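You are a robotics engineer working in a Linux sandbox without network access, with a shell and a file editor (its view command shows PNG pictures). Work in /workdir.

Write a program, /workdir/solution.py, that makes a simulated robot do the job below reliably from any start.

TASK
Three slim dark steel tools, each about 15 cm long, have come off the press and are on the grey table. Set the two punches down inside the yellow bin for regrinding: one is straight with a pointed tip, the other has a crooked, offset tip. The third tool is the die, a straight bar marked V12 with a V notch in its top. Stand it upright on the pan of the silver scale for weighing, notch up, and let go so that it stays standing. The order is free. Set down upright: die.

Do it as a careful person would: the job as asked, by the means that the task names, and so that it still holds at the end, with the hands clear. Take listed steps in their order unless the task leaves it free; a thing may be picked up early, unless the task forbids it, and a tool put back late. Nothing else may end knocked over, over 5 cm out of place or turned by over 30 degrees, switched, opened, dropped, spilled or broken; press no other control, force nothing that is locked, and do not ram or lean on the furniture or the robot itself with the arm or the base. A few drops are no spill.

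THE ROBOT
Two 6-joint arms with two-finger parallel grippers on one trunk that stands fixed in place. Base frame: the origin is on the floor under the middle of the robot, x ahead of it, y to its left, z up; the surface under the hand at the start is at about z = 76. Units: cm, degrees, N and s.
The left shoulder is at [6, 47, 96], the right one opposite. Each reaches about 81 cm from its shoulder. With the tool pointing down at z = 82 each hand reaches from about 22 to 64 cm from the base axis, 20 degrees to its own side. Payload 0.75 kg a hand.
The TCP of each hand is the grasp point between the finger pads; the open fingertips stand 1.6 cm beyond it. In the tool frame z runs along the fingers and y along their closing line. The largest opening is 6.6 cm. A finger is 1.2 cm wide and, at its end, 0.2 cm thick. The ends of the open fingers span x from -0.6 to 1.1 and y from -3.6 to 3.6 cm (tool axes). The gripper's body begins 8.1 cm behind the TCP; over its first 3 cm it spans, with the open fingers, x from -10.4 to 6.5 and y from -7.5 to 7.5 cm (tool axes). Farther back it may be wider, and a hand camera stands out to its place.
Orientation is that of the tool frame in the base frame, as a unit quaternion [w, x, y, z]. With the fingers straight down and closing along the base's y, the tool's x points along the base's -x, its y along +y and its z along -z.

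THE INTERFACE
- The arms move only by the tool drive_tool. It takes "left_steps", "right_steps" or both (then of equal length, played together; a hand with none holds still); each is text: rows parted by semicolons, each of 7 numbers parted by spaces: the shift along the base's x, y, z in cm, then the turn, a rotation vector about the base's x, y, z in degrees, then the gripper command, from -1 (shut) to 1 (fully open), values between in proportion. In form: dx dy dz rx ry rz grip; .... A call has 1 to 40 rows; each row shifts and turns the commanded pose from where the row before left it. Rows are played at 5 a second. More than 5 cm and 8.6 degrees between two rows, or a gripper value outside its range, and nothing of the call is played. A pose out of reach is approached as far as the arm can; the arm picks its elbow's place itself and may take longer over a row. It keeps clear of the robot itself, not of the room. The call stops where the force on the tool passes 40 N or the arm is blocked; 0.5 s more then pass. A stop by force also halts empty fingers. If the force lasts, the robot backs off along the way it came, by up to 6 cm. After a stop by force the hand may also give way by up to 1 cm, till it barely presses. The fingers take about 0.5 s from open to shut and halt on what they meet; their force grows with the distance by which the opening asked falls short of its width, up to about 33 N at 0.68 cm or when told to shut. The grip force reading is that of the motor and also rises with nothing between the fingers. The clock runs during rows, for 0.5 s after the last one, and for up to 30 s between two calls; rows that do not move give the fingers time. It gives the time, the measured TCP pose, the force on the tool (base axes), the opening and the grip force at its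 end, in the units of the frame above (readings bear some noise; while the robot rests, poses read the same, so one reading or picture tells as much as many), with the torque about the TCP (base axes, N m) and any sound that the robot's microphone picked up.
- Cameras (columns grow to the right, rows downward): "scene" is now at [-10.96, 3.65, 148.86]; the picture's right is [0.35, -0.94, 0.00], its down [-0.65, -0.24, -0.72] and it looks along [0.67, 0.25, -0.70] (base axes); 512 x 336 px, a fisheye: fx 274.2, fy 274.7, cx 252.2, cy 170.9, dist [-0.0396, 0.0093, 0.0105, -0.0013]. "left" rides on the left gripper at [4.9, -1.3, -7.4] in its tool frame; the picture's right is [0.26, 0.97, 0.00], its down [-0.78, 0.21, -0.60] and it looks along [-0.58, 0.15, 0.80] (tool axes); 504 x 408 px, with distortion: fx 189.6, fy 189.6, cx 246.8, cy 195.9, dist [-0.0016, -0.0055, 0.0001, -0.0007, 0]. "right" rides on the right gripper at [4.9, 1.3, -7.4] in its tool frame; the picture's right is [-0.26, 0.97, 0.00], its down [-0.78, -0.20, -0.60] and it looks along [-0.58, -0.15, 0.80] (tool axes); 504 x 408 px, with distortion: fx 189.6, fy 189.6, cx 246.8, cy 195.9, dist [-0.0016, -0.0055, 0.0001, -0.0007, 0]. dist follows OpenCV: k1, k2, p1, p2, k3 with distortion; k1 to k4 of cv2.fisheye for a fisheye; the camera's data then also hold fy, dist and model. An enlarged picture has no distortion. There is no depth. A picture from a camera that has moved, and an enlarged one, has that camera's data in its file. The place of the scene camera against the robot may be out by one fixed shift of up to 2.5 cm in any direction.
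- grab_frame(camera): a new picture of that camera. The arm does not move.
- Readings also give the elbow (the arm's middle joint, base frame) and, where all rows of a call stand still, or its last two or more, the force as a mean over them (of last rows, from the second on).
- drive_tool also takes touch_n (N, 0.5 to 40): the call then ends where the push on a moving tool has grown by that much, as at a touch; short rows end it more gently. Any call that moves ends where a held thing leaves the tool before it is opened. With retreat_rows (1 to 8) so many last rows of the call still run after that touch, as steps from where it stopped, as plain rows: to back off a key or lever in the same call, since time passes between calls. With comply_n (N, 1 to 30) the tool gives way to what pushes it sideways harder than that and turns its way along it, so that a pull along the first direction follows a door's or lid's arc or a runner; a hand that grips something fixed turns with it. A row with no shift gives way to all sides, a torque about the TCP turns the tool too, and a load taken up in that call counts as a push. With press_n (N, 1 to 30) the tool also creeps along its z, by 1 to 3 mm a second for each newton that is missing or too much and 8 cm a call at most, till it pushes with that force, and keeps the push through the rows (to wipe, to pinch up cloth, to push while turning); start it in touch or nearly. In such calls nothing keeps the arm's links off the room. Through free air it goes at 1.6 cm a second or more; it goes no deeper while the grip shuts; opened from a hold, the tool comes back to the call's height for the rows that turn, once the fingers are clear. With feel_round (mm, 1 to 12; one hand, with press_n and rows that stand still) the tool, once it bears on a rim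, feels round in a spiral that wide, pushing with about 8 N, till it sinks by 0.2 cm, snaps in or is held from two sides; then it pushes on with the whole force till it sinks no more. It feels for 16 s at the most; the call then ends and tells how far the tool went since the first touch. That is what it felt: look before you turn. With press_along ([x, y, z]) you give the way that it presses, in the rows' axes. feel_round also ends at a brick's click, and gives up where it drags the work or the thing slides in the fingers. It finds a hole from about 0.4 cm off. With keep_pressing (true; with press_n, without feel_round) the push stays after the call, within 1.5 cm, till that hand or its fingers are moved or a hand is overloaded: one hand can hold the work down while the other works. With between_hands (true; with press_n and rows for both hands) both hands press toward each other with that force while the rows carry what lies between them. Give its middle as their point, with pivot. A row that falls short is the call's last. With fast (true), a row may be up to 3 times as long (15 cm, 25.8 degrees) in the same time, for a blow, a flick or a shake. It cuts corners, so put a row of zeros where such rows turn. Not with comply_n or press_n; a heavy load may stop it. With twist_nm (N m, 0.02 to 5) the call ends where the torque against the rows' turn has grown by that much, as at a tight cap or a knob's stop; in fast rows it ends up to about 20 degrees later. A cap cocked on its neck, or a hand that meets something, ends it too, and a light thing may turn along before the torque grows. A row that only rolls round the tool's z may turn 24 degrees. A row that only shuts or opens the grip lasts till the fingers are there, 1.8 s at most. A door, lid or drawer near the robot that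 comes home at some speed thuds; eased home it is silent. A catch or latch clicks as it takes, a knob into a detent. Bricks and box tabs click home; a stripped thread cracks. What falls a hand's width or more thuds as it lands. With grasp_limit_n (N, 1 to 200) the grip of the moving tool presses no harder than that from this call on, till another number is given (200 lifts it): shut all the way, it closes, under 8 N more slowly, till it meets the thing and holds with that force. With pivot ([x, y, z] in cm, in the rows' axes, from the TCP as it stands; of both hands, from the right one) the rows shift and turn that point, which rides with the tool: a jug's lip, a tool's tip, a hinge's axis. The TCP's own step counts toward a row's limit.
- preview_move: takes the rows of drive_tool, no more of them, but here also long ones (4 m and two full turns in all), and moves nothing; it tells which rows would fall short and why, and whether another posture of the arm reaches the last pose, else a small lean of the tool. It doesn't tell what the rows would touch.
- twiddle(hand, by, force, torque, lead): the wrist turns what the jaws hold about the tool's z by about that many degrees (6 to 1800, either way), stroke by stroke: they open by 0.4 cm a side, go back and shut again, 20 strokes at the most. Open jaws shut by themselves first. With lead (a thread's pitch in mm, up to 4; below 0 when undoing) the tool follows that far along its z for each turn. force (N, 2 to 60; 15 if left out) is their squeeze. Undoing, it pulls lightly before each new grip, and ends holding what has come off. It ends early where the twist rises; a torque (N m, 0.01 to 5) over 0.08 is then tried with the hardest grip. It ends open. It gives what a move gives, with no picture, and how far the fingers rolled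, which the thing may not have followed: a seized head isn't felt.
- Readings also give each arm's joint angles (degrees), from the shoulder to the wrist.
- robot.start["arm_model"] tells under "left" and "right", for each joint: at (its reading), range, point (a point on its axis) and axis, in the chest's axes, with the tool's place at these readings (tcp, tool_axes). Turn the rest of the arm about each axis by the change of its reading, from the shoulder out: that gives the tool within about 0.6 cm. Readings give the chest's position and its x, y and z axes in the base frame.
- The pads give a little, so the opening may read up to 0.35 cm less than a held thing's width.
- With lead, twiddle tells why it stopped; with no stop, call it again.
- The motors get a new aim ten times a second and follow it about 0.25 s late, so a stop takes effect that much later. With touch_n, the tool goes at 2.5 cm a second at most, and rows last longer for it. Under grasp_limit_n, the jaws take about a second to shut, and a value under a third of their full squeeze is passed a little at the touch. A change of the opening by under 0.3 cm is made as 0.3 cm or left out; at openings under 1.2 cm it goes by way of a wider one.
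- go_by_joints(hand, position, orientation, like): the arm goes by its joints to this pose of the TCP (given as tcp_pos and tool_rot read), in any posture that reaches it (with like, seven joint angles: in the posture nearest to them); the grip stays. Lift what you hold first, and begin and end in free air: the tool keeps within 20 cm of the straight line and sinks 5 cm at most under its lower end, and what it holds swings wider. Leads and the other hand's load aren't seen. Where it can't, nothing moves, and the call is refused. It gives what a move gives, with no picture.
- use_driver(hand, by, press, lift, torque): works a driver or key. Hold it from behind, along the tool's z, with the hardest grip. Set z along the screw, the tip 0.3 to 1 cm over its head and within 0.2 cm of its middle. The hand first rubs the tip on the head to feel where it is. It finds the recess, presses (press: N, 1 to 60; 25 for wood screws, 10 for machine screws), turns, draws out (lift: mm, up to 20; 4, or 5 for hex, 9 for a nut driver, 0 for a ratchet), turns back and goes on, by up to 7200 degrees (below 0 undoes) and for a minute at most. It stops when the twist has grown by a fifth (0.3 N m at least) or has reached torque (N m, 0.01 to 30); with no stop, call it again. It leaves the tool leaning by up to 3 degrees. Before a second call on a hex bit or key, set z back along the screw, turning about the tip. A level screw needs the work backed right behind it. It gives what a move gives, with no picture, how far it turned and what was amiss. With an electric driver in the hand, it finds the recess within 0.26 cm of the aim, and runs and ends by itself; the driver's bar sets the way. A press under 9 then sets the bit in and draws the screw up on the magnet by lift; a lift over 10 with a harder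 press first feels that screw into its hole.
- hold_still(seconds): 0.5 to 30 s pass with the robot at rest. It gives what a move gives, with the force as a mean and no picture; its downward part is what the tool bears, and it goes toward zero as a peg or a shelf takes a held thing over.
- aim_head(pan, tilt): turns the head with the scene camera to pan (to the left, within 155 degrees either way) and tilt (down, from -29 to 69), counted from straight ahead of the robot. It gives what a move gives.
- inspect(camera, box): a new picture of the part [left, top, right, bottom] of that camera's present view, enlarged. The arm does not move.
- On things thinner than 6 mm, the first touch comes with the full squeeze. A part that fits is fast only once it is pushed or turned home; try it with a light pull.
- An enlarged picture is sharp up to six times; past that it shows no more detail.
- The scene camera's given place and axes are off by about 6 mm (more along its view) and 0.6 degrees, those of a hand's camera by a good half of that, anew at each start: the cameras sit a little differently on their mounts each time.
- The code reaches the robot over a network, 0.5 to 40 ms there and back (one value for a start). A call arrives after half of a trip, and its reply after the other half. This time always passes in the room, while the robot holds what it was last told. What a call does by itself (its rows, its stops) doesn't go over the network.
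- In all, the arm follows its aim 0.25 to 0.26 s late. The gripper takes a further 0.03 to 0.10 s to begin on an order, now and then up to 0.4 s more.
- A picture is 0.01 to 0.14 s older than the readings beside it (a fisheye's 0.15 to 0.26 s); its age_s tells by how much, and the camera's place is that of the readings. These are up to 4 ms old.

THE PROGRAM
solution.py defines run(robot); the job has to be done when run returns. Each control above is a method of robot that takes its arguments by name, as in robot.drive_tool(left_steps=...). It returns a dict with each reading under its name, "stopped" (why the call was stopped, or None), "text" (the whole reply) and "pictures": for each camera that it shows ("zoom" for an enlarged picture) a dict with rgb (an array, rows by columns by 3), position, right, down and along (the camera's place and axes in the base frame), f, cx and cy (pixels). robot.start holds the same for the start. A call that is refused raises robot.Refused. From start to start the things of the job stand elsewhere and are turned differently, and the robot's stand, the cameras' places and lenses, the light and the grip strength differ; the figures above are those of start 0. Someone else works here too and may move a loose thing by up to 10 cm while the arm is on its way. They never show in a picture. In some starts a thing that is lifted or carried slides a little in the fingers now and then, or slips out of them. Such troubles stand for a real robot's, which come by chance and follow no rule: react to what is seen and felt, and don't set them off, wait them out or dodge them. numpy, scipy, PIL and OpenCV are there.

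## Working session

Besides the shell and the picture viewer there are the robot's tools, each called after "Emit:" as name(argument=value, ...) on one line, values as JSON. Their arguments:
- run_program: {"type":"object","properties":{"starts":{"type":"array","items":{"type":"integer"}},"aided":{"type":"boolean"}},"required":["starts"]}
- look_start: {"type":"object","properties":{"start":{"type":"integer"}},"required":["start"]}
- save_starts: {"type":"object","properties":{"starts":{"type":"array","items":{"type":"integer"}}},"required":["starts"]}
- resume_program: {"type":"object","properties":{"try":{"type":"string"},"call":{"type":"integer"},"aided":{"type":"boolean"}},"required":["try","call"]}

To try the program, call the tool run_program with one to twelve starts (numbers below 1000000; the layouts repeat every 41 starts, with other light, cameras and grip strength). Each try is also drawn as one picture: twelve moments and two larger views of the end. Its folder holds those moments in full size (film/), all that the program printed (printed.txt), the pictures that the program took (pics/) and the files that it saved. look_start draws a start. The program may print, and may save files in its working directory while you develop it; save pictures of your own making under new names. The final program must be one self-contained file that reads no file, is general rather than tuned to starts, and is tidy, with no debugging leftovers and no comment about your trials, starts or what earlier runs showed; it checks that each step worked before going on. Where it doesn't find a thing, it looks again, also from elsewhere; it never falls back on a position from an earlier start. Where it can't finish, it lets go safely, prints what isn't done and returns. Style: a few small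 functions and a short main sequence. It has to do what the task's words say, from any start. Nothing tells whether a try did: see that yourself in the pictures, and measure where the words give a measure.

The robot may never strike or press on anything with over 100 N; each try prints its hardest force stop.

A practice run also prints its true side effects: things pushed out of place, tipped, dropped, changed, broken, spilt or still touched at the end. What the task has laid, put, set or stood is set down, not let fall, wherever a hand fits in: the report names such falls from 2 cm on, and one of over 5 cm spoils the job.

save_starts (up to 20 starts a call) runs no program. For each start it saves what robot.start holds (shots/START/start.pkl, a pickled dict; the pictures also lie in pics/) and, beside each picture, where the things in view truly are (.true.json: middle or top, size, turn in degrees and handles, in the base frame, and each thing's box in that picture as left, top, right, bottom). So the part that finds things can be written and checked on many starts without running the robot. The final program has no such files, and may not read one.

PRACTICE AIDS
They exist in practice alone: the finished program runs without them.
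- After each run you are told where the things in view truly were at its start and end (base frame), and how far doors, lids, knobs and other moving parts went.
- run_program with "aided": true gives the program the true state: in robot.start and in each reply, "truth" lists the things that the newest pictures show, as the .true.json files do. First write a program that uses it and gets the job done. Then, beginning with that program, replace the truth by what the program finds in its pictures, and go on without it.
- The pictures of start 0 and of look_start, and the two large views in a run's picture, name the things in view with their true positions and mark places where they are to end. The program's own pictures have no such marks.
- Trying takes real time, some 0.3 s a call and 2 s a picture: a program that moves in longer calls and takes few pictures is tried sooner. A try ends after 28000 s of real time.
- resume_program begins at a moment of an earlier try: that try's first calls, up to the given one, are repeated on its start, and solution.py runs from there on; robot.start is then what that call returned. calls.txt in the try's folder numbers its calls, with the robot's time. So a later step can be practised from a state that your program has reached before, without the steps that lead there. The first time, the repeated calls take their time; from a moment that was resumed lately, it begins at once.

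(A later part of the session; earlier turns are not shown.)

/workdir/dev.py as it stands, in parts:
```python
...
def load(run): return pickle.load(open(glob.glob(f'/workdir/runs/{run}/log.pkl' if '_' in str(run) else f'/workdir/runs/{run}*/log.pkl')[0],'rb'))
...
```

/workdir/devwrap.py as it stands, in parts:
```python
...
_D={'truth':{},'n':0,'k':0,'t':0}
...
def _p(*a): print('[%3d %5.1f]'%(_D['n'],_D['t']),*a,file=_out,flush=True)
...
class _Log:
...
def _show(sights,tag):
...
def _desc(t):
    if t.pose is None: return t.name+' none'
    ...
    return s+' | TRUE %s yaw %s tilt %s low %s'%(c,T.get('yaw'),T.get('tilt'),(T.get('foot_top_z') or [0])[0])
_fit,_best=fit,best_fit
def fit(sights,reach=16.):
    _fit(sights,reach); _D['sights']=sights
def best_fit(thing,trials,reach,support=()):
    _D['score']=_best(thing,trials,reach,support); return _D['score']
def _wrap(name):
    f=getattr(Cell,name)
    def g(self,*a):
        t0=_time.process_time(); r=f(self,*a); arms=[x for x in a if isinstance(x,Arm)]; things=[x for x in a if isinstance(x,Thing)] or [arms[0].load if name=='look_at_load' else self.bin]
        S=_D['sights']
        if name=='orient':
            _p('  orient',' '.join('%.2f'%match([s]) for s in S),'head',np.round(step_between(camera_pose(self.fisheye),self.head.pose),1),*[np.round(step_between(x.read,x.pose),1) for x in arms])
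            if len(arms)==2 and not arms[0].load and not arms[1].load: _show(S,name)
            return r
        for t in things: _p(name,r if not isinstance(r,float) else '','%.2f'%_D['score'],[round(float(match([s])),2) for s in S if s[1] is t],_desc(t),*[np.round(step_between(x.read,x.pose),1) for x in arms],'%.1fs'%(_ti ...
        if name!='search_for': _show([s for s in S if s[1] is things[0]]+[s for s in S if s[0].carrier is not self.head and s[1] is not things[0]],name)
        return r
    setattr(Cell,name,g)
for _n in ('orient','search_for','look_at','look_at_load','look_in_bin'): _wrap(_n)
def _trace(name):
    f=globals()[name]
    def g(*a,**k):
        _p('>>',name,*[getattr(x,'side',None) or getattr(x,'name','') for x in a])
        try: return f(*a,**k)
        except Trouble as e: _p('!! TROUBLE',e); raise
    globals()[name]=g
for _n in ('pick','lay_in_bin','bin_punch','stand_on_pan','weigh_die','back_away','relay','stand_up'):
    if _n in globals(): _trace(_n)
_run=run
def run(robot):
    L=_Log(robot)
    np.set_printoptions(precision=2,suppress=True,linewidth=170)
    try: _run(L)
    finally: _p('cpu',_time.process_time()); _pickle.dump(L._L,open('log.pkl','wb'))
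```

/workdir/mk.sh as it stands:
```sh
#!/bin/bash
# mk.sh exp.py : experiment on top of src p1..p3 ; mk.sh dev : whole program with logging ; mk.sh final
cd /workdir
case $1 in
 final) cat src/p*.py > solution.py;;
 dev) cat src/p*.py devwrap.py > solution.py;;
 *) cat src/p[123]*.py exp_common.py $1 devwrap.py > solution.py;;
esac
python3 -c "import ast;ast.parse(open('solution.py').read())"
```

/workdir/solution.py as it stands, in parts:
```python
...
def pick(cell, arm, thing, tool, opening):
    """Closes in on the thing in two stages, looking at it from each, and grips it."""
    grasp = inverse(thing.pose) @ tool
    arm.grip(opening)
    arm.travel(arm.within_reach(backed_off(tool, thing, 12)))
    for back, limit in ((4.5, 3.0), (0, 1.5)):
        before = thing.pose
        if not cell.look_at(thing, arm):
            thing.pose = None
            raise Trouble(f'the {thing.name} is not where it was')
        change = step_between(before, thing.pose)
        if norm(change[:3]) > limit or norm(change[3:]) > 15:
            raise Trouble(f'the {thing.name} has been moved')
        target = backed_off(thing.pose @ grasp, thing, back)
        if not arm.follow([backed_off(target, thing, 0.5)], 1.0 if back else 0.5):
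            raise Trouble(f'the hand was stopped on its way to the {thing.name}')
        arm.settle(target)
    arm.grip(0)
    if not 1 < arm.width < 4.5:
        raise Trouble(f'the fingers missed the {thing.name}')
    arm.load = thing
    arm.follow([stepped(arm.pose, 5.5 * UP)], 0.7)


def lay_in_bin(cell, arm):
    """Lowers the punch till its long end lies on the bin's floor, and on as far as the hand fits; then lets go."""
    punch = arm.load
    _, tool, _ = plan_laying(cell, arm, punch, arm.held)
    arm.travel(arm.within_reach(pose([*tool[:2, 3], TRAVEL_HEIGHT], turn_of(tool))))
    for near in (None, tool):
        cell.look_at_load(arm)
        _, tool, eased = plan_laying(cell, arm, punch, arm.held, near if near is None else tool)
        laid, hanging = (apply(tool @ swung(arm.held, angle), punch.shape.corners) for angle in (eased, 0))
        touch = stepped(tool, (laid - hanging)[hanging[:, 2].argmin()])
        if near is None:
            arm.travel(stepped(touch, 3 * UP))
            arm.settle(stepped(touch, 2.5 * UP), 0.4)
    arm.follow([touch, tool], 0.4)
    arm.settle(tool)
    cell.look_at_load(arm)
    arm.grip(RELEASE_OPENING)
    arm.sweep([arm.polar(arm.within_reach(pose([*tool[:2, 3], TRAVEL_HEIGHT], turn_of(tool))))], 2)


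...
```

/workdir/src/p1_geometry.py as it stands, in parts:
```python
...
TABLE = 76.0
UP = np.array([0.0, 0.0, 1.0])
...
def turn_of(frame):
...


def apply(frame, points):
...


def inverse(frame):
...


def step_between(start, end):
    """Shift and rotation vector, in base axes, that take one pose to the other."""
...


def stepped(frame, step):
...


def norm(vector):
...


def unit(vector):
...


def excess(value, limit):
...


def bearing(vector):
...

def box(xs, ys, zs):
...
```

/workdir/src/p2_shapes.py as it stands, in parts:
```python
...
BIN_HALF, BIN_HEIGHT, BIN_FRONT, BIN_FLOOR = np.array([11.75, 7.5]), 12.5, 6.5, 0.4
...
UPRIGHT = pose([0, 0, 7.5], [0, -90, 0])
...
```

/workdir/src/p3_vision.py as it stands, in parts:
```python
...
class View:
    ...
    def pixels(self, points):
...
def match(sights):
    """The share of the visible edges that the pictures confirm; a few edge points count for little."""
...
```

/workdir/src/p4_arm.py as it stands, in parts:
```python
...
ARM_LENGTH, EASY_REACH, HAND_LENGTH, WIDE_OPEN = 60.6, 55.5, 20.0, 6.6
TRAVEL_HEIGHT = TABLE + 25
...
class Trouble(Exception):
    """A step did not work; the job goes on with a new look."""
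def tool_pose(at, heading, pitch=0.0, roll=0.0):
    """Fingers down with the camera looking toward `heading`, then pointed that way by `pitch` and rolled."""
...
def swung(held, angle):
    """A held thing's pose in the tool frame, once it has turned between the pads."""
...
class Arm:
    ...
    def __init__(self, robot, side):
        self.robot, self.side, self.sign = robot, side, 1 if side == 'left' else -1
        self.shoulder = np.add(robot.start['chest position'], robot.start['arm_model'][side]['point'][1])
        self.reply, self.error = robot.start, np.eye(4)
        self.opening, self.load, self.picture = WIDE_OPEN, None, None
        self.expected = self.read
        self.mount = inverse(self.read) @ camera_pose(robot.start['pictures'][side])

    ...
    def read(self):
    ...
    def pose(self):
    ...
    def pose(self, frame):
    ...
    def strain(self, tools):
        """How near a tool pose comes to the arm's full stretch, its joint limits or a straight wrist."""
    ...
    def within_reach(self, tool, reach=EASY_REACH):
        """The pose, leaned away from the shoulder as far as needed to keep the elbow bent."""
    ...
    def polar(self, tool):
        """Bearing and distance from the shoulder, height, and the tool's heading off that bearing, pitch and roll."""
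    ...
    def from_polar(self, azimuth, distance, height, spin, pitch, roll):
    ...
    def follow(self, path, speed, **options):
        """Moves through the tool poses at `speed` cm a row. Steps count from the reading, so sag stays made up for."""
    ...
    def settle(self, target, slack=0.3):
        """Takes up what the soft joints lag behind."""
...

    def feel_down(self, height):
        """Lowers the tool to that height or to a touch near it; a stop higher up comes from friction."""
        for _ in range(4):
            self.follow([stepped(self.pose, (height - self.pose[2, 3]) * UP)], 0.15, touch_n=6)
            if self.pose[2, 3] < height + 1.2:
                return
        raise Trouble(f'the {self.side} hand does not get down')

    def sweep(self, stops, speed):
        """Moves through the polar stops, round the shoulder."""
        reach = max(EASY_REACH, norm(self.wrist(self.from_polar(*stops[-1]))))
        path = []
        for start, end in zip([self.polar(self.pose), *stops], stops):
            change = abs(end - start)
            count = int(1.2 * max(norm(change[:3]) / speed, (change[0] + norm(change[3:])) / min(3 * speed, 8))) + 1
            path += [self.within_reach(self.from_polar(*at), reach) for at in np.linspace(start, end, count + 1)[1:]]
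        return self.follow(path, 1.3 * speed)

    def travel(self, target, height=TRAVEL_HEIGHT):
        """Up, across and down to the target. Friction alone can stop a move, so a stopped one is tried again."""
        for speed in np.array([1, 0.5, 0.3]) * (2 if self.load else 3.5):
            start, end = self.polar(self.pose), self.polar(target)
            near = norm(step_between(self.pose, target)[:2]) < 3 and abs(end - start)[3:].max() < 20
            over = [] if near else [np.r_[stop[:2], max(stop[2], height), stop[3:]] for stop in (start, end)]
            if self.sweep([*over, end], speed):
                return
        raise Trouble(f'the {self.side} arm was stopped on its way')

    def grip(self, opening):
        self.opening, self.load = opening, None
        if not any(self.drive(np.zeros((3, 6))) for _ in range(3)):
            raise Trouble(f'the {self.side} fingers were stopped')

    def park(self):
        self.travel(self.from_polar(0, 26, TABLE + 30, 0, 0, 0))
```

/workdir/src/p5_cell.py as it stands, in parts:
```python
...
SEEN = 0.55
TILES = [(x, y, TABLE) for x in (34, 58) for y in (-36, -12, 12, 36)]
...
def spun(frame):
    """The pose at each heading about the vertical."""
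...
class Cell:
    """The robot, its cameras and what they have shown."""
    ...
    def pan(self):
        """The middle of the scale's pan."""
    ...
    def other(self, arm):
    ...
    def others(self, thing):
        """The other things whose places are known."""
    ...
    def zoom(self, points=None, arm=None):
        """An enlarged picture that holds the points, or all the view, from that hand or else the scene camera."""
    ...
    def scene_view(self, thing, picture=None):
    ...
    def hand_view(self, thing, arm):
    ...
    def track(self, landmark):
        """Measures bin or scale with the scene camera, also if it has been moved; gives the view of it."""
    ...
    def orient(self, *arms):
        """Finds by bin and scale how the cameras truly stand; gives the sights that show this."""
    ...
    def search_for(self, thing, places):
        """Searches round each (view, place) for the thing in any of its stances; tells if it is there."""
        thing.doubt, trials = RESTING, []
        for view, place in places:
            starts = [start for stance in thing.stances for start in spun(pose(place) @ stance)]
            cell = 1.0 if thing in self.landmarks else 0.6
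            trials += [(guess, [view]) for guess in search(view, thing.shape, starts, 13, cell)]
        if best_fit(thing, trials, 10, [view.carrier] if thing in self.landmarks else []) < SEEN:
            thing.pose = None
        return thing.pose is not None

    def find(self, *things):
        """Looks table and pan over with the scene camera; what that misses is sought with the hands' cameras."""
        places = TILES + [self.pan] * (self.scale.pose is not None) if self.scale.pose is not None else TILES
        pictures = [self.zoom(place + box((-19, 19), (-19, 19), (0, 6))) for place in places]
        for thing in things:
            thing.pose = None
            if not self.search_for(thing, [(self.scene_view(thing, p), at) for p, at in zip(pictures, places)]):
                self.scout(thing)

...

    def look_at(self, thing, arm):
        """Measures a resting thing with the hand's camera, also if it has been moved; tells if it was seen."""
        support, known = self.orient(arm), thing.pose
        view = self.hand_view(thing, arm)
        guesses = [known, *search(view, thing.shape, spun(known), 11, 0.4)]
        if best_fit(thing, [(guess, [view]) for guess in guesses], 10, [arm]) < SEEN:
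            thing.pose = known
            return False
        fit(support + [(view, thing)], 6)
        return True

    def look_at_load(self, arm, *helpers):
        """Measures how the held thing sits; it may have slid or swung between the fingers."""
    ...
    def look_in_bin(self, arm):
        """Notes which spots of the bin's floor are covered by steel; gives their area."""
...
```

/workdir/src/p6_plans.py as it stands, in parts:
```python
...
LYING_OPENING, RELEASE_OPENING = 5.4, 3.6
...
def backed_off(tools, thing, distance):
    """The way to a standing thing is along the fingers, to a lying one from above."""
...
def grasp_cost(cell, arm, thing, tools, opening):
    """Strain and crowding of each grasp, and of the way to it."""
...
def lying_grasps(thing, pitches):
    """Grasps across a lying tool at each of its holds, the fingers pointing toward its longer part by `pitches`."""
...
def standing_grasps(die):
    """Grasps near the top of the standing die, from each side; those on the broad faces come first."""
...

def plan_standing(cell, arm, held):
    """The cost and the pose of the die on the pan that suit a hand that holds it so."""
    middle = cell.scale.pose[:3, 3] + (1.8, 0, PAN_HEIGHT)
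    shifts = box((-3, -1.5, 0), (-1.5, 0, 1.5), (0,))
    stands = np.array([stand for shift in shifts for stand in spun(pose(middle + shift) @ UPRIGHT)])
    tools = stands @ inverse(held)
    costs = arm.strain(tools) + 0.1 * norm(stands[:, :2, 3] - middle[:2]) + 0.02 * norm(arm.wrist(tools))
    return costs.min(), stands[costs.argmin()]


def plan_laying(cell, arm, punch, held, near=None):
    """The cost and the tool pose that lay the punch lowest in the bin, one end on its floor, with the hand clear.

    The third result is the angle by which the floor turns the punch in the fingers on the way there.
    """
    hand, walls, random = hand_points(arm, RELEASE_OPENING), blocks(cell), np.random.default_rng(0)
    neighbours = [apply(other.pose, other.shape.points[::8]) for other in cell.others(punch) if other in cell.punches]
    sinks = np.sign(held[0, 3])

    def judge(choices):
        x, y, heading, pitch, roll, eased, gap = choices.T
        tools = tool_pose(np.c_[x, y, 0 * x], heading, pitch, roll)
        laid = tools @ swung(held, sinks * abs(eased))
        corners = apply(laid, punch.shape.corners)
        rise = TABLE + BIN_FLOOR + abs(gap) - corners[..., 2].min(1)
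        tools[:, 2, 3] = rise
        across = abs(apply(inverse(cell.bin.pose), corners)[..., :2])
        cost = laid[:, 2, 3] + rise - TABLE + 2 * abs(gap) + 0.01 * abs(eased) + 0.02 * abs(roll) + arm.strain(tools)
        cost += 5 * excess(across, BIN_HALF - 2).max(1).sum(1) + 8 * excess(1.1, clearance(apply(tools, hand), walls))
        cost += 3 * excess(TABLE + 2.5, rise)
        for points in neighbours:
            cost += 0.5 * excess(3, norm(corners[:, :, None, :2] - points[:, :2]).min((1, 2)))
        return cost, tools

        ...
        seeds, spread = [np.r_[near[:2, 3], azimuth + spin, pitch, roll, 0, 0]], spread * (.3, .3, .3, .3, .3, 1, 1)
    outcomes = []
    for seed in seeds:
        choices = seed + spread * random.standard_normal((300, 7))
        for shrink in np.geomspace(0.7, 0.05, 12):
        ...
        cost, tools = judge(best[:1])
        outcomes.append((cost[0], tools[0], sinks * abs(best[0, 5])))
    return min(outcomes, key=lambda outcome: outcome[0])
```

```bash
cd /workdir && python3 - <<'EOF'
def sub(path, old, new):
    s=open(path).read(); assert s.count(old)==1,(path,old[:50],s.count(old)); open(path,'w').write(s.replace(old,new))
def between(path,a,b,new):
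    s=open(path).read(); i=s.index(a); j=s.index(b,i) if b else len(s); open(path,'w').write(s[:i]+new+s[j:])
p='src/p4_arm.py'
between(p,'    def feel_down(','    def sweep(','''    def feel_down(self, height):
        """Lowers the tool to that height or to a touch near it; a stop higher up comes from friction."""
        for touch in (8, 14, 20):
            self.follow([stepped(self.pose, (height - self.pose[2, 3]) * UP)], 0.15, touch_n=touch)
            if self.pose[2, 3] < height + 1.7:
                return
        raise Trouble(f'the {self.side} hand does not get down')

''')
between(p,'    def travel(','    def grip(','''    def travel(self, target, height=TRAVEL_HEIGHT):
        """Up, round at the lesser reach, and down to the target. Friction alone can stop a move, so it tries again."""
        for speed in np.array([1, 0.5, 0.3]) * (2 if self.load else 3.5):
            start, end = self.polar(self.pose), self.polar(target)
            inner, outer = sorted((start, end), key=lambda stop: stop[1])
            over = [np.r_[stop[:2], max(stop[2], height), stop[3:]] for stop in (start, np.r_[outer[0], inner[1:]], end)]
            near = norm(step_between(self.pose, target)[:2]) < 3 and abs(end - start)[3:].max() < 20
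            if self.sweep([end] if near else [*over, end], speed):
                return
        raise Trouble(f'the {self.side} arm was stopped on its way')

''')
between(p,'    def park(',None,'''    def park(self):
        home = self.from_polar(0, 26, TABLE + 30, 0, 0, 0)
        if norm(step_between(self.pose, home)[:3]) > 5:
            self.travel(home)
''')
sub(p,"self.opening, self.load, self.picture = WIDE_OPEN, None, None","self.opening, self.load, self.taken_at, self.picture = WIDE_OPEN, None, None, None")
p='src/p5_cell.py'
between(p,'    def find(','    def look_at(','''    def survey(self, *things):
        """Looks table and pan over with the scene camera; a thing that it misses is left without a pose."""
        pictures = [self.zoom(place + box((-19, 19), (-19, 19), (0, 6))) for place in TILES]
        for thing in things:
            thing.pose = None
            places = [(self.scene_view(thing, picture), place) for picture, place in zip(pictures, TILES)]
            if thing is self.die:
                places.append(self.pan_place())
            self.search_for(thing, places)

    def pan_place(self):
        return self.scene_view(self.die, self.zoom(self.pan + box((-12, 12), (-12, 12), (0, 15)))), self.pan

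    def scout(self, thing):
        """Seeks the thing with the hands' cameras, over one part of the table after the other."""
        for place in TILES:
            arm = self.left if place[1] > 0 else self.right
            self.other(arm).park()
            azimuth, distance, *_ = arm.polar(pose(place))
            arm.travel(arm.within_reach(arm.from_polar(azimuth, max(distance - 12, 26), TRAVEL_HEIGHT, 0, 10, 0)))
            if thing not in self.landmarks:
                self.orient(arm)
            if self.search_for(thing, [(self.hand_view(thing, arm), place)]):
                return arm.park()
        raise Trouble(f'the {thing.name} is nowhere to be seen')

''')
p='src/p6_plans.py'
between(p,'def plan_standing(','def plan_laying(','''def plan_standing(cell, arm, held):
    """The cost and the tool pose that stand the die on the pan, for a hand that holds it so."""
    shifts = box((-3, -1.5, 0), (-1.5, 0, 1.5), (0,))
    stands = np.array([stand for shift in shifts for stand in spun(pose(cell.pan + shift) @ UPRIGHT)])
    tools = stands @ inverse(held)
    costs = arm.strain(tools) + 0.1 * norm(stands[:, :2, 3] - cell.pan[:2]) + 0.02 * norm(arm.wrist(tools))
    return costs.min(), tools[costs.argmin()]


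def plan_bin_view(cell, arm):
    """The tool pose from which the hand's camera sees all the bin's floor, clear of the fingers."""
    tools = np.array([tool_pose([0, 0, 0], heading, pitch) for heading in range(0, 360, 10) for pitch in (-20, -10, 0)])
    cameras = tools @ arm.mount
    tools[:, :3, 3] = cell.bin.pose[:3, 3] + 32 * UP - cameras[:, :3, 3]
    return tools[np.argmin(arm.strain(tools) + cameras[:, 2, 2])]


''')
sub(p,"    neighbours = [apply(other.pose, other.shape.points[::8]) for other in cell.others(punch) if other in cell.punches]\n","    covered = apply(cell.bin.pose, cell.covered[::6])\n")
sub(p,'''        for points in neighbours:
            cost += 0.5 * excess(3, norm(corners[:, :, None, :2] - points[:, :2]).min((1, 2)))
''','''        cost += 0.5 * excess(3, norm(corners[:, :, None, :2] - covered[:, :2]).min((1, 2), initial=3))
''')
EOF
cat > src/p7_job.py <<'EOF'


# ---------------------------------------------------------------- the job

ATTEMPTS = 8
SAFE_LEAN = 2.2


def pick(cell, arm, thing, tool, opening):
    """Closes in on the thing in two stages, looking at it before each, then grips and lifts it."""
    grasp = inverse(thing.pose) @ tool
    cell.other(arm).park()
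    arm.grip(opening)
    arm.travel(arm.within_reach(backed_off(tool, thing, 12)))
    for back, limit in ((4.5, 3.0), (0 if thing.stands else 1.8, 1.5)):
        before = thing.pose
        if not cell.look_at(thing, arm):
            thing.pose = None
            raise Trouble(f'the {thing.name} is not where it was')
        change = step_between(before, thing.pose)
        if norm(change[:3]) > limit or norm(change[3:]) > 15:
            raise Trouble(f'the {thing.name} has been moved')
        target = backed_off(thing.pose @ grasp, thing, back)
        if not arm.follow([backed_off(target, thing, 0.3)], back / 8 + 0.5):
            raise Trouble(f'the hand was stopped on its way to the {thing.name}')
        arm.settle(target, 0.3 + back / 10)
    if not thing.stands:
        arm.feel_down(target[2, 3] - back - 0.7)
    arm.grip(0)
    if not 1 < arm.width < 4.5:
        raise Trouble(f'the fingers missed the {thing.name}')
    arm.load, arm.taken_at = thing, arm.pose
    arm.follow([stepped(arm.pose, 5.5 * UP)], 0.7)
    return arm


def let_go(arm, opening, way_out):
    """Opens the fingers and draws back. Where the thing has come to rest is left to the next look."""
    arm.load.pose = None
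    arm.grip(opening)
    arm.follow([way_out], 1.0)


def above(arm, tool):
    return arm.within_reach(pose([*tool[:2, 3], TRAVEL_HEIGHT], turn_of(tool)))


def take_punch(cell, punch):
    """Picks the punch up with the arm and the grasp that can lay it lowest in the bin."""
    tools = lying_grasps(punch, (20, 28, 35))
    options = [(cost, arm, tool) for arm in cell.arms
               for cost, tool in zip(grasp_cost(cell, arm, punch, tools, LYING_OPENING), tools)]
    best = np.inf, None, None
    for cost, arm, tool in sorted(options, key=lambda option: option[0]):
        if cost + 4 < best[0]:
            total = cost + plan_laying(cell, arm, punch, inverse(tool) @ punch.pose)[0]
            best = min(best, (total, arm, tool), key=lambda option: option[0])
    return pick(cell, best[1], punch, best[2], LYING_OPENING)


def lay_in_bin(cell, arm):
    """Lowers the punch till its long end lies on the bin's floor, and on as far as the hand fits; then lets go."""
    punch = arm.load
    arm.travel(above(arm, plan_laying(cell, arm, punch, arm.held)[1]))
    cell.look_at_load(arm)
    _, tool, touch = plan_laying(cell, arm, punch, arm.held)
    arm.travel(stepped(touch, 3.5 * UP))
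    arm.settle(stepped(touch, 3 * UP), 0.5)
    cell.look_at_load(arm)
    _, tool, touch = plan_laying(cell, arm, punch, arm.held, near=tool)
    arm.follow([touch, tool], 0.4)
    arm.settle(tool, 0.4)
    cell.look_at_load(arm)
    corners = apply(inverse(cell.bin.pose), punch.corners)
    if corners[:, 2].min() > BIN_FLOOR + 1.9 or (abs(corners[:, :2]) > BIN_HALF + 0.5).any():
        raise Trouble(f'the {punch.name} is not down in the bin')
    let_go(arm, RELEASE_OPENING, stepped(arm.pose, 4 * UP))
    arm.travel(above(arm, arm.pose))


def punch_in_bin(cell, punch):
    """Looks down into the bin; tells if it holds more steel than before."""
    before = len(cell.covered)
    cell.right.park()
    cell.left.grip(WIDE_OPEN)
    cell.left.travel(cell.left.within_reach(plan_bin_view(cell, cell.left)))
    cell.look_in_bin(cell.left)
    return (len(cell.covered) - before) * 0.25 > 8


def take_die(cell, die):
    """Picks the die up so that the right hand can stand it on the pan."""
    arm = cell.right
    tools = standing_grasps(die) if die.stands else lying_grasps(die, (15, 25, 35))
    costs = grasp_cost(cell, arm, die, tools, WIDE_OPEN) + 0.7 * abs(tools[:, :3, 1] @ die.pose[:3, 1])
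    costs += [plan_standing(cell, arm, inverse(tool) @ die.pose)[0] for tool in tools]
    return pick(cell, arm, die, tools[costs.argmin()], WIDE_OPEN)


def carry_to_pan(cell, arm, helper):
    """Holds the die over the pan, and brings the free hand's camera to where it sees both from the side."""
    target = stepped(plan_standing(cell, arm, arm.held)[1], 5 * UP)
    arm.travel(target, target[2, 3])
    toward = unit((cell.pan - helper.shoulder) * (1, 1, 0))
    helper.grip(WIDE_OPEN)
    helper.travel(tool_pose(cell.pan - 25 * toward + 24 * UP, bearing(toward), 40))
    cell.orient(helper)


def stand_on_pan(cell, arm):
    """Lowers the die step by step, righting it by sight, and lets go once it stands plumb on its foot."""
    die, helper = arm.load, cell.other(arm)
    carry_to_pan(cell, arm, helper)
    for _ in range(12):
        if cell.look_at_load(arm, helper) < 0.7 * SEEN:
            raise Trouble('the die is not seen in the fingers')
        gap, lean = die.corners[:, 2].min() - cell.pan[2], np.degrees(np.arccos(min(die.pose[2, 0], 1)))
        if lean > 12 or abs(die.middle - cell.pan)[:2].max() > 5.5:
            carry_to_pan(cell, arm, helper)
        elif gap < 0.3 and lean < SAFE_LEAN:
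            arm.follow([stepped(arm.pose, -max(gap + 0.1, 0) * UP)], 0.2)
            return let_go(arm, WIDE_OPEN, arm.pose @ pose([0, 0, -11]))
        elif gap < 0.3:
            arm.follow([stepped(arm.pose, 5.5 * UP)], 0.5)
        else:
            # Turning about the wrist spares shoulder and elbow, whose friction swallows any small step back.
            wrist = arm.wrist(arm.pose) + arm.shoulder
            turn = pose(wrist, unit(np.cross(die.pose[:3, 0], UP)) * lean) @ pose(-wrist)
            wanted = gap - min(3, gap / 2 + 0.6) if lean < SAFE_LEAN else max(gap - 3, min(gap, 1.2))
            sink = apply(turn, die.corners)[:, 2].min() - cell.pan[2] - wanted
            arm.follow([stepped(turn @ arm.pose, -0.4 * sink * UP), stepped(turn @ arm.pose, -sink * UP)], 0.3)
    raise Trouble('the die does not come plumb')


def die_on_pan(cell, die):
    """Tells if the scene camera shows the die standing on the pan."""
    back_away(cell)
    cell.track(cell.scale)
    found = cell.search_for(die, [cell.pan_place()])
    return found and die.stands and abs(die.middle - cell.pan)[:2].max() < 7


def back_away(cell):
    for arm in (cell.right, cell.left):
        if arm.opening < WIDE_OPEN:
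            arm.grip(max(arm.opening, RELEASE_OPENING))
        arm.park()


def put_back(arm):
    """Sets the held thing down where it was taken."""
    arm.travel(stepped(arm.taken_at, 4 * UP))
    arm.follow([stepped(arm.taken_at, -UP)], 0.2, touch_n=12)
    let_go(arm, WIDE_OPEN, arm.pose @ pose([0, 0, -11]))


def see_through(cell, thing, take, put, is_done):
    """Takes and puts the thing till a look shows it in its place; one that is lost is sought again."""
    for _ in range(ATTEMPTS):
        try:
            if thing.pose is None:
                if is_done(cell, thing):
                    return True
                back_away(cell)
                cell.survey(thing)
                if thing.pose is None:
                    cell.scout(thing)
            holders = [arm for arm in cell.arms if arm.load is thing]
            put(cell, holders[0] if holders else take(cell, thing))
        except Trouble as trouble:
            print(trouble)
    for arm in cell.arms:
        if arm.load:
            put_back(arm)
    return is_done(cell, thing)


def look_round(cell):
    """Finds bin and scale, sets the cameras right by them, and finds the tools."""
    for arm in cell.arms:
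        arm.travel(tool_pose([28, 24 * arm.sign, TABLE + 30], -45 * arm.sign))
    cell.survey(*cell.landmarks)
    for landmark in cell.landmarks:
        if landmark.pose is None:
            cell.scout(landmark)
    cell.orient(*cell.arms)
    cell.survey(cell.die, *cell.punches)


def run(robot):
    cell = Cell(robot)
    open_tasks = [cell.die, *cell.punches]
    try:
        look_round(cell)
        see_through(cell, cell.die, take_die, stand_on_pan, die_on_pan)
        for punch in cell.punches:
            if see_through(cell, punch, take_punch, lay_in_bin, punch_in_bin):
                open_tasks.remove(punch)
        if die_on_pan(cell, cell.die):
            open_tasks.remove(cell.die)
    except Trouble as trouble:
        print(trouble)
    for thing in open_tasks:
        print(f'Not done: the {thing.name} is not seen in its place.')
EOF
python3 - <<'EOF'
def sub(path, old, new):
    s=open(path).read(); assert s.count(old)==1,(path,old[:50],s.count(old)); open(path,'w').write(s.replace(old,new))
p='/workdir/src/p6_plans.py'
sub(p,"The third result is the angle by which the floor turns the punch in the fingers on the way there.","The third result is the tool pose at which that end first touches; from there on the punch turns in the fingers.")
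sub(p,'''        outcomes.append((cost[0], tools[0], sinks * abs(best[0, 5])))
    return min(outcomes, key=lambda outcome: outcome[0])
''','''        outcomes.append((cost[0], tools[0], sinks * abs(best[0, 5])))
    cost, tool, eased = min(outcomes, key=lambda outcome: outcome[0])
    laid, hanging = (apply(tool @ swung(held, angle), punch.shape.corners) for angle in (eased, 0))
    return cost, tool, stepped(tool, (laid - hanging)[hanging[:, 2].argmin()])
''')
p='/workdir/devwrap.py'
s=open(p).read(); i=s.index('_fit,_best=fit')
s=s[:i]+'''_fit,_best=fit,best_fit
def fit(sights,reach,bodies=None):
    _fit(sights,reach,bodies); _D['sights']=sights
def best_fit(thing,trials,reach,cameras=()):
    _D['score']=_best(thing,trials,reach,cameras); _D['trials']=trials; return _D['score']
def _wrap(name):
    f=getattr(Cell,name)
    def g(self,*a):
        t0=_time.process_time(); r=f(self,*a); arms=[x for x in a if isinstance(x,Arm)]; things=[x for x in a if isinstance(x,Thing)] or [arms[0].load if name=='look_at_load' else self.bin]
        S=_D['sights']; t=things[0]
        if name=='orient':
            _p('  orient',' '.join('%.2f'%match([s]) for s in S),'head',np.round(step_between(self.head_as_read,self.head.pose),1),*[np.round(step_between(x.read,x.pose),1) for x in arms])
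            if len(arms)==2 and not arms[0].load and not arms[1].load: _show(S,name)
            return r
        if name=='search_for':
            _p(name,r,'%.2f'%_D['score'],_desc(t),'%.1fs'%(_time.process_time()-t0)); return r
        if name=='look_in_bin':
            _p(name,r); v=self.hand_view(self.bin,arms[0]); im=np.clip(v.rgb[...,::-1]*1.4,0,255).astype(np.uint8)
            for q in v.pixels(apply(self.bin.pose,self.covered)): cv2.circle(im,tuple(np.int32(q)),0,(0,0,255),-1)
            cv2.imwrite('o%03d_%s.jpg'%(_D['n'],name),im); return r
        _p(name,r if not isinstance(r,float) else '%.2f'%r,'%.2f'%_D['score'],[round(float(match([s])),2) for s in S if s[1] is t],_desc(t),*[np.round(step_between(x.read,x.pose),1) for x in arms],'%.1fs'%(_time.process_time()-t0))
        _show([s for s in S if s[1] is t]+[s for s in S if s[0].carrier is not self.head and s[1] is not t],name)
        return r
    setattr(Cell,name,g)
for _n in ('orient','search_for','look_at','look_at_load','look_in_bin'): _wrap(_n)
def _trace(name):
    f=globals()[name]
    def g(*a,**k):
        _p('>>',name,*[getattr(x,'side',None) or getattr(x,'name','') for x in a])
        try: return f(*a,**k)
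        except Trouble as e: _p('!! TROUBLE',e); raise
    globals()[name]=g
for _n in ('pick','lay_in_bin','stand_on_pan','carry_to_pan','let_go','put_back','punch_in_bin','die_on_pan','relay','stand_up'):
    if _n in globals(): _trace(_n)
_run=run
def run(robot):
    L=_Log(robot)
    np.set_printoptions(precision=2,suppress=True,linewidth=170)
    try: _run(L)
    finally: _p('cpu',_time.process_time()); _pickle.dump(L._L,open('log.pkl','wb'))
'''
open(p,'w').write(s)
EOF
./mk.sh dev; cat t9.py | head -40; df -h /workdir | tail -1; du -sh runs/009_start4
```

```text
from dev import *
from tab import truth
import sys
class R:
    def __init__(s,n): s.start=pickle.load(open(f'shots/{n}/start.pkl','rb'))
    def aim_head(s,**k): pass
    def grab_frame(s,**k): return s.start
def cell_of(n):
    c=Cell(R(n)); T=truth(n)
    for t,name in ((c.bin,'parts bin'),(c.die,'bending die'),(c.punches[0],'straight punch'),(c.punches[1],'offset punch')): t.pose=true_pose(T[name])[1]
    o=c.punches[1].pose[:3,3]; c.scale.pose=pose([o[0]+31.5,o[1]-1,76])
    return c
if __name__=='__main__':
  for n in map(int,sys.argv[1:]):
    c=cell_of(n); t0=time.time()
    s=f'{n:2d} '
    c.die.pose=pose(c.scale.pose[:3,3]+(0,0,1.8))@UPRIGHT
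    p=c.punches[1]
    for arm in c.arms:
        G=lying_grasps(p,(20,28,35)); gc=grasp_cost(c,arm,p,G,5.4); res=[]
        for i in np.argsort(gc)[:3 if arm.sign>0 else 6]:
            held=inverse(G[i])@p.pose; cost,tool,e=plan_laying(c,arm,p,held); res.append((cost+gc[i],i,tool,e,tool@pose(turn=[0,e,0])@held))
        cost,i,tool,e,laid=min(res,key=lambda r:r[0])
        s+=f' | g{i:2d} {gc[i]:4.1f} d{norm(arm.wrist(G[i])):.1f} c{cost:4.1f} drop {laid[2,3]-77.15:.1f} e{e:3.0f} '+' '.join('%4.0f'%v for v in arm.polar(tool)[3:])
    print(s,flush=True)
/dev/vda        252G  1.9G   80G   3% /
70M	runs/009_start4
```

```bash
cd /workdir && sed -i 's/\[view.carrier\] if thing in self.landmarks else \[\]/[view.carrier] if thing is self.bin else []/' src/p5_cell.py && ./mk.sh dev
```

```text
(no output)
```

Emit:
run_program(starts=[9,14,1,0], aided=true)

```text
start 9: the program ran to its end; ended at 735 s after 494 calls; force stops 0; side effects: none; picture: runs/010_start9/film.png
truly, at the start (base frame, cm): straight punch middle [36.0, 31.0, 76.7], turned -90.0 degrees; parts bin middle [34.8, 5.2, 82.2], turned -96.0 degrees; offset punch middle [31.5, -14.0, 76.7], turned -171.0 degrees; bending die middle [45.6, -28.6, 83.5], turned -21.0 degrees; parts scale pan top [64.8, -15.0, 77.8], turned -90.0 degrees; parts scale tare button middle [54.4, -20.5, 77.9], slid to -0.0 (shut 0.0, open 0.2)
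truly, at the end (base frame, cm): straight punch middle [29.4, 14.4, 83.8], turned 85.0 degrees; parts bin middle [34.7, 4.9, 82.2], turned -95.0 degrees; offset punch middle [32.5, 4.7, 77.1], turned 173.0 degrees; bending die middle [45.6, -28.6, 83.5], turned -21.0 degrees; parts scale pan top [64.8, -15.0, 77.8], turned -90.0 degrees; microfibre cloth middle [35.7, -49.2, 76.3], its own corners [[24.8, -37.9, 76.3], [24.3, -59.4, 76.4], [45.9, -60.0, 76.3], [46.4, -38.6, 76.4]], 100% lying open; belt stop key middle [54.5, -49.0, 84.3], slid to -0.0 (shut 0.0, open 0.5); counter reset key middle [54.5, -56.0, 84.3], slid to -0.0 (shut 0.0, open 0.5); bend key middle [54.5, -35.0, 84.3], slid to -0.0 (shut 0.0, open 0.5); angle bracket middle [56.8, 42.0, 78.7], turned -87.0 degrees; back gauge switch middle [59.0, -61.3, 84.7], turned to -45.0 degrees (shut -45.0, open 45.0); channel bracket middle [57.0, 56.0, 77.5], turned -93.0 degrees; angle dial middle [63.2, -43.5, 84.7], turned to -50.0 degrees (shut -50.0, open 50.0); regrip switch middle [63.2, -52.0, 84.7], turned to -45.0 degrees (shut -45.0, open 45.0); control switch middle [63.2, -35.0, 84.7], turned to 45.0 degrees (shut -45.0, open 45.0); channel bracket middle [57.0, 70.0, 77.5], turned -85.0 degrees
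truly, parts that move: parts scale tare button slides from 0 (shut) to 2 (open) mm: -0 at the start, -0 to -0 on the way, -0 at the end; bend key slides from 0 (shut) to 5 (open) mm: -0 at the start, -0 to -0 on the way, -0 at the end; belt stop key slides from 0 (shut) to 5 (open) mm: -0 at the start, -0 to -0 on the way, -0 at the end; control switch turns from -45 (shut) to 45 (open) degrees: 45 at the start, 45 to 45 on the way, 45 at the end; belt run key slides from 0 (shut) to 5 (open) mm: -0 at the start, -0 to -0 on the way, -0 at the end; angle dial turns from -50 (shut) to 50 (open) degrees: -50 at the start, -50 to -50 on the way, -50 at the end; regrip switch turns from -45 (shut) to 45 (open) degrees: -45 at the start, -45 to -45 on the way, -45 at the end; back gauge switch turns from -45 (shut) to 45 (open) degrees: -45 at the start, -45 to -45 on the way, -45 at the end
the die has been moved
the die has been moved
the die has been moved
the die has been moved
the die has been moved
the die has been moved
the die has been moved
the die has been moved
the straight punch left the fingers
the straight punch is nowhere to be seen
the straight punch is nowhere to be seen
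the straight punch is nowhere to be seen
the straight punch is nowhere to be seen
the straight punch is nowhere to be seen
the straight punch is nowhere to be seen
the straight punch is nowhere to be seen
the offset punch has been moved
the offset punch has been moved
Not done: the die is not seen in its place.
Not done: the straight punch is not seen in its place.

start 14: the program ran to its end; ended at 576 s after 366 calls; force stops 11, the hardest at 41 N; side effects: none; picture: runs/010_start14/film.png
truly, at the start (base frame, cm): straight punch middle [36.0, 36.0, 76.7], turned -90.0 degrees; parts bin middle [35.1, 12.4, 82.2], turned 70.0 degrees; offset punch middle [31.5, -9.0, 76.7], turned -171.0 degrees; bending die middle [46.9, -12.5, 83.5], turned -61.0 degrees; parts scale pan top [64.8, -10.0, 77.8], turned -90.0 degrees; bend key middle [54.5, -30.0, 84.3], slid to -0.0 (shut 0.0, open 0.5); gauge slider middle [70.7, 19.6, 92.0], slid to 0.0 (shut 0.0, open 9.8)
truly, at the end (base frame, cm): straight punch middle [34.5, 6.9, 77.1], turned -21.0 degrees; parts bin middle [34.0, 9.0, 82.2], turned 63.0 degrees; offset punch middle [41.5, -11.2, 76.7], turned -179.0 degrees; bending die middle [46.9, -12.5, 83.5], turned -61.0 degrees; parts scale pan top [64.8, -10.0, 77.8], turned -90.0 degrees; microfibre cloth middle [35.7, -44.2, 76.3], its own corners [[24.8, -32.9, 76.3], [24.3, -54.4, 76.4], [45.9, -55.0, 76.3], [46.4, -33.6, 76.4]], 100% lying open; belt stop key middle [54.5, -44.0, 84.3], slid to -0.0 (shut 0.0, open 0.5); counter reset key middle [54.5, -51.0, 84.3], slid to -0.0 (shut 0.0, open 0.5); belt run key middle [54.5, -37.0, 84.3], slid to -0.0 (shut 0.0, open 0.5); bend key middle [54.5, -30.0, 84.3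], slid to -0.0 (shut 0.0, open 0.5); back gauge switch middle [59.0, -56.3, 84.7], turned to -45.0 degrees (shut -45.0, open 45.0); angle bracket middle [56.8, 47.0, 78.7], turned -87.0 degrees; regrip switch middle [63.2, -47.0, 84.7], turned to -45.0 degrees (shut -45.0, open 45.0); angle dial middle [63.2, -38.5, 84.7], turned to -50.0 degrees (shut -50.0, open 50.0); channel bracket middle [57.0, 61.0, 77.5], turned -93.0 degrees; control switch middle [63.2, -30.0, 84.7], turned to 45.0 degrees (shut -45.0, open 45.0)
truly, parts that move: bend key slides from 0 (shut) to 5 (open) mm: -0 at the start, -0 to -0 on the way, -0 at the end; gauge slider slides from 0 (shut) to 98 (open) mm: 0 at the start, 0 to 0 on the way, 0 at the end; control switch turns from -45 (shut) to 45 (open) degrees: 45 at the start, 45 to 45 on the way, 45 at the end; angle dial turns from -50 (shut) to 50 (open) degrees: -50 at the start, -50 to -50 on the way, -50 at the end; parts scale tare button slides from 0 (shut) to 2 (open) mm: -0 at the start, -0 to -0 on the way, -0 at the end; belt stop key slides from 0 (shut) to 5 (open) mm: -0 at the start, -0 to -0 on the way, -0 at the end; counter reset key slides from 0 (shut) to 5 (open) mm: -0 at the start, -0 to -0 on the way, -0 at the end; belt run key slides from 0 (shut) to 5 (open) mm: -0 at the start, -0 to -0 on the way, -0 at the end
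the die has been moved
the die has been moved
the die has been moved
the die has been moved
the die has been moved
the die has been moved
the die has been moved
the die has been moved
the offset punch is not where it was
the offset punch has been moved
the offset punch is not where it was
the offset punch is not down in the bin
the offset punch is not down in the bin
the offset punch is not down in the bin
the offset punch is not down in the bin
the offset punch is not down in the bin
Not done: the die is not seen in its place.

start 1: the program ran to its end; ended at 455 s after 248 calls; force stops 0; side effects: none; picture: runs/010_start1/film.png
truly, at the start (base frame, cm): straight punch middle [36.0, 31.0, 76.7], turned -90.0 degrees; parts bin middle [43.4, 9.7, 82.2], turned 2.0 degrees; offset punch middle [31.5, -14.0, 76.7], turned -171.0 degrees; bending die middle [37.8, -25.3, 83.5], turned 141.0 degrees; parts scale pan top [64.8, -15.0, 77.8], turned -90.0 degrees; parts scale tare button middle [54.4, -20.5, 77.9], slid to -0.0 (shut 0.0, open 0.2); bend key middle [54.5, -35.0, 84.3], slid to -0.0 (shut 0.0, open 0.5)
truly, at the end (base frame, cm): straight punch middle [42.2, 33.5, 76.7], turned -122.0 degrees; parts bin middle [43.4, 9.7, 82.2], turned 2.0 degrees; offset punch middle [31.5, -14.0, 76.7], turned -171.0 degrees; bending die middle [63.7, -14.7, 85.3], turned 111.0 degrees; parts scale pan top [64.8, -15.0, 77.8], turned -90.0 degrees; microfibre cloth middle [35.7, -49.2, 76.3], its own corners [[24.8, -37.9, 76.3], [24.3, -59.4, 76.4], [45.9, -60.0, 76.3], [46.4, -38.6, 76.4]], 100% lying open; belt stop key middle [54.5, -49.0, 84.3], slid to -0.0 (shut 0.0, open 0.5); counter reset key middle [54.5, -56.0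, 84.3], slid to -0.0 (shut 0.0, open 0.5); back gauge switch middle [59.0, -61.3, 84.7], turned to -45.0 degrees (shut -45.0, open 45.0); angle dial middle [63.2, -43.5, 84.7], turned to -50.0 degrees (shut -50.0, open 50.0); regrip switch middle [63.2, -52.0, 84.7], turned to -45.0 degrees (shut -45.0, open 45.0); angle bracket middle [56.8, 42.0, 78.7], turned -87.0 degrees; channel bracket middle [57.0, 56.0, 77.5], turned -93.0 degrees; control switch middle [63.2, -35.0, 84.7], turned to 45.0 degrees (shut -45.0, open 45.0); parts scale tare button middle [54.4, -20.5, 77.9], slid to -0.0 (shut 0.0, open 0.2); channel bracket middle [57.0, 70.0, 77.5], turned -85.0 degrees
truly, parts that move: parts scale tare button slides from 0 (shut) to 2 (open) mm: -0 at the start, -0 to -0 on the way, -0 at the end; bend key slides from 0 (shut) to 5 (open) mm: -0 at the start, -0 to -0 on the way, -0 at the end; belt stop key slides from 0 (shut) to 5 (open) mm: -0 at the start, -0 to -0 on the way, -0 at the end; control switch turns from -45 (shut) to 45 (open) degrees: 45 at the start, 45 to 45 on the way, 45 at the end; belt run key slides from 0 (shut) to 5 (open) mm: -0 at the start, -0 to -0 on the way, -0 at the end; angle dial turns from -50 (shut) to 50 (open) degrees: -50 at the start, -50 to -50 on the way, -50 at the end; regrip switch turns from -45 (shut) to 45 (open) degrees: -45 at the start, -45 to -45 on the way, -45 at the end; back gauge switch turns from -45 (shut) to 45 (open) degrees: -45 at the start, -45 to -45 on the way, -45 at the end
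the straight punch left the fingers
the straight punch has been moved
the straight punch has been moved
the straight punch has been moved
the straight punch has been moved
the straight punch has been moved
the straight punch has been moved
the straight punch has been moved
the offset punch is not where it was
the offset punch has been moved
the offset punch has been moved
the offset punch has been moved
the offset punch has been moved
the offset punch has been moved
the offset punch has been moved
the offset punch is not where it was

start 0: the program ran to its end; ended at 379 s after 223 calls; force stops 23, the hardest at 40 N; side effects: spare bin was pushed out of place; picture: runs/010_start0/film.png
truly, at the start (base frame, cm): straight punch middle [41.0, 31.0, 76.7], turned -90.0 degrees; parts bin middle [37.7, 6.4, 82.2], turned -114.0 degrees; offset punch middle [36.5, -14.0, 76.7], turned -171.0 degrees; bending die middle [46.1, -24.6, 83.5], turned 140.0 degrees; parts scale pan top [69.8, -15.0, 77.8], turned -90.0 degrees; parts scale tare button middle [59.4, -20.5, 77.9], slid to -0.0 (shut 0.0, open 0.2)
truly, at the end (base frame, cm): straight punch middle [41.9, 32.0, 76.7], turned -82.0 degrees; parts bin middle [41.2, 14.1, 82.2], turned -134.0 degrees; offset punch middle [37.0, -13.1, 76.7], turned -179.0 degrees; bending die middle [66.2, -15.8, 85.3], turned 121.0 degrees; parts scale pan top [69.8, -15.0, 77.8], turned -90.0 degrees; microfibre cloth middle [40.7, -49.2, 76.3], its own corners [[29.8, -37.9, 76.3], [29.3, -59.4, 76.4], [50.9, -60.0, 76.3], [51.4, -38.6, 76.4]], 100% lying open; belt stop key middle [59.5, -49.0, 84.3], slid to -0.0 (shut 0.0, open 0.5); counter reset key middle [59.5, -56.0, 84.3],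 slid to -0.0 (shut 0.0, open 0.5); bend key middle [59.5, -35.0, 84.3], slid to -0.0 (shut 0.0, open 0.5); back gauge switch middle [64.0, -61.3, 84.7], turned to -45.0 degrees (shut -45.0, open 45.0); angle dial middle [68.2, -43.5, 84.7], turned to -50.0 degrees (shut -50.0, open 50.0); angle bracket middle [61.8, 42.0, 78.7], turned -87.0 degrees; channel bracket middle [62.0, 56.0, 77.5], turned -93.0 degrees; regrip switch middle [68.2, -52.0, 84.7], turned to -45.0 degrees (shut -45.0, open 45.0); control switch middle [68.2, -35.0, 84.7], turned to 45.0 degrees (shut -45.0, open 45.0)
truly, parts that move: parts scale tare button slides from 0 (shut) to 2 (open) mm: -0 at the start, -0 to -0 on the way, -0 at the end; bend key slides from 0 (shut) to 5 (open) mm: -0 at the start, -0 to -0 on the way, -0 at the end; belt run key slides from 0 (shut) to 5 (open) mm: -0 at the start, -0 to -0 on the way, -0 at the end; control switch turns from -45 (shut) to 45 (open) degrees: 45 at the start, 45 to 45 on the way, 45 at the end; angle dial turns from -50 (shut) to 50 (open) degrees: -50 at the start, -50 to -50 on the way, -50 at the end; counter reset key slides from 0 (shut) to 5 (open) mm: -0 at the start, -0 to -0 on the way, -0 at the end; regrip switch turns from -45 (shut) to 45 (open) degrees: -45 at the start, -45 to -45 on the way, -45 at the end; back gauge switch turns from -45 (shut) to 45 (open) degrees: -45 at the start, -45 to -45 on the way, -45 at the end
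the straight punch has been moved
the straight punch is not where it was
the offset punch is not down in the bin
the right arm was stopped on its way
the offset punch is not down in the bin
the right arm was stopped on its way
the right arm was stopped on its way
the right arm was stopped on its way
the offset punch is not down in the bin
the right arm was stopped on its way
```

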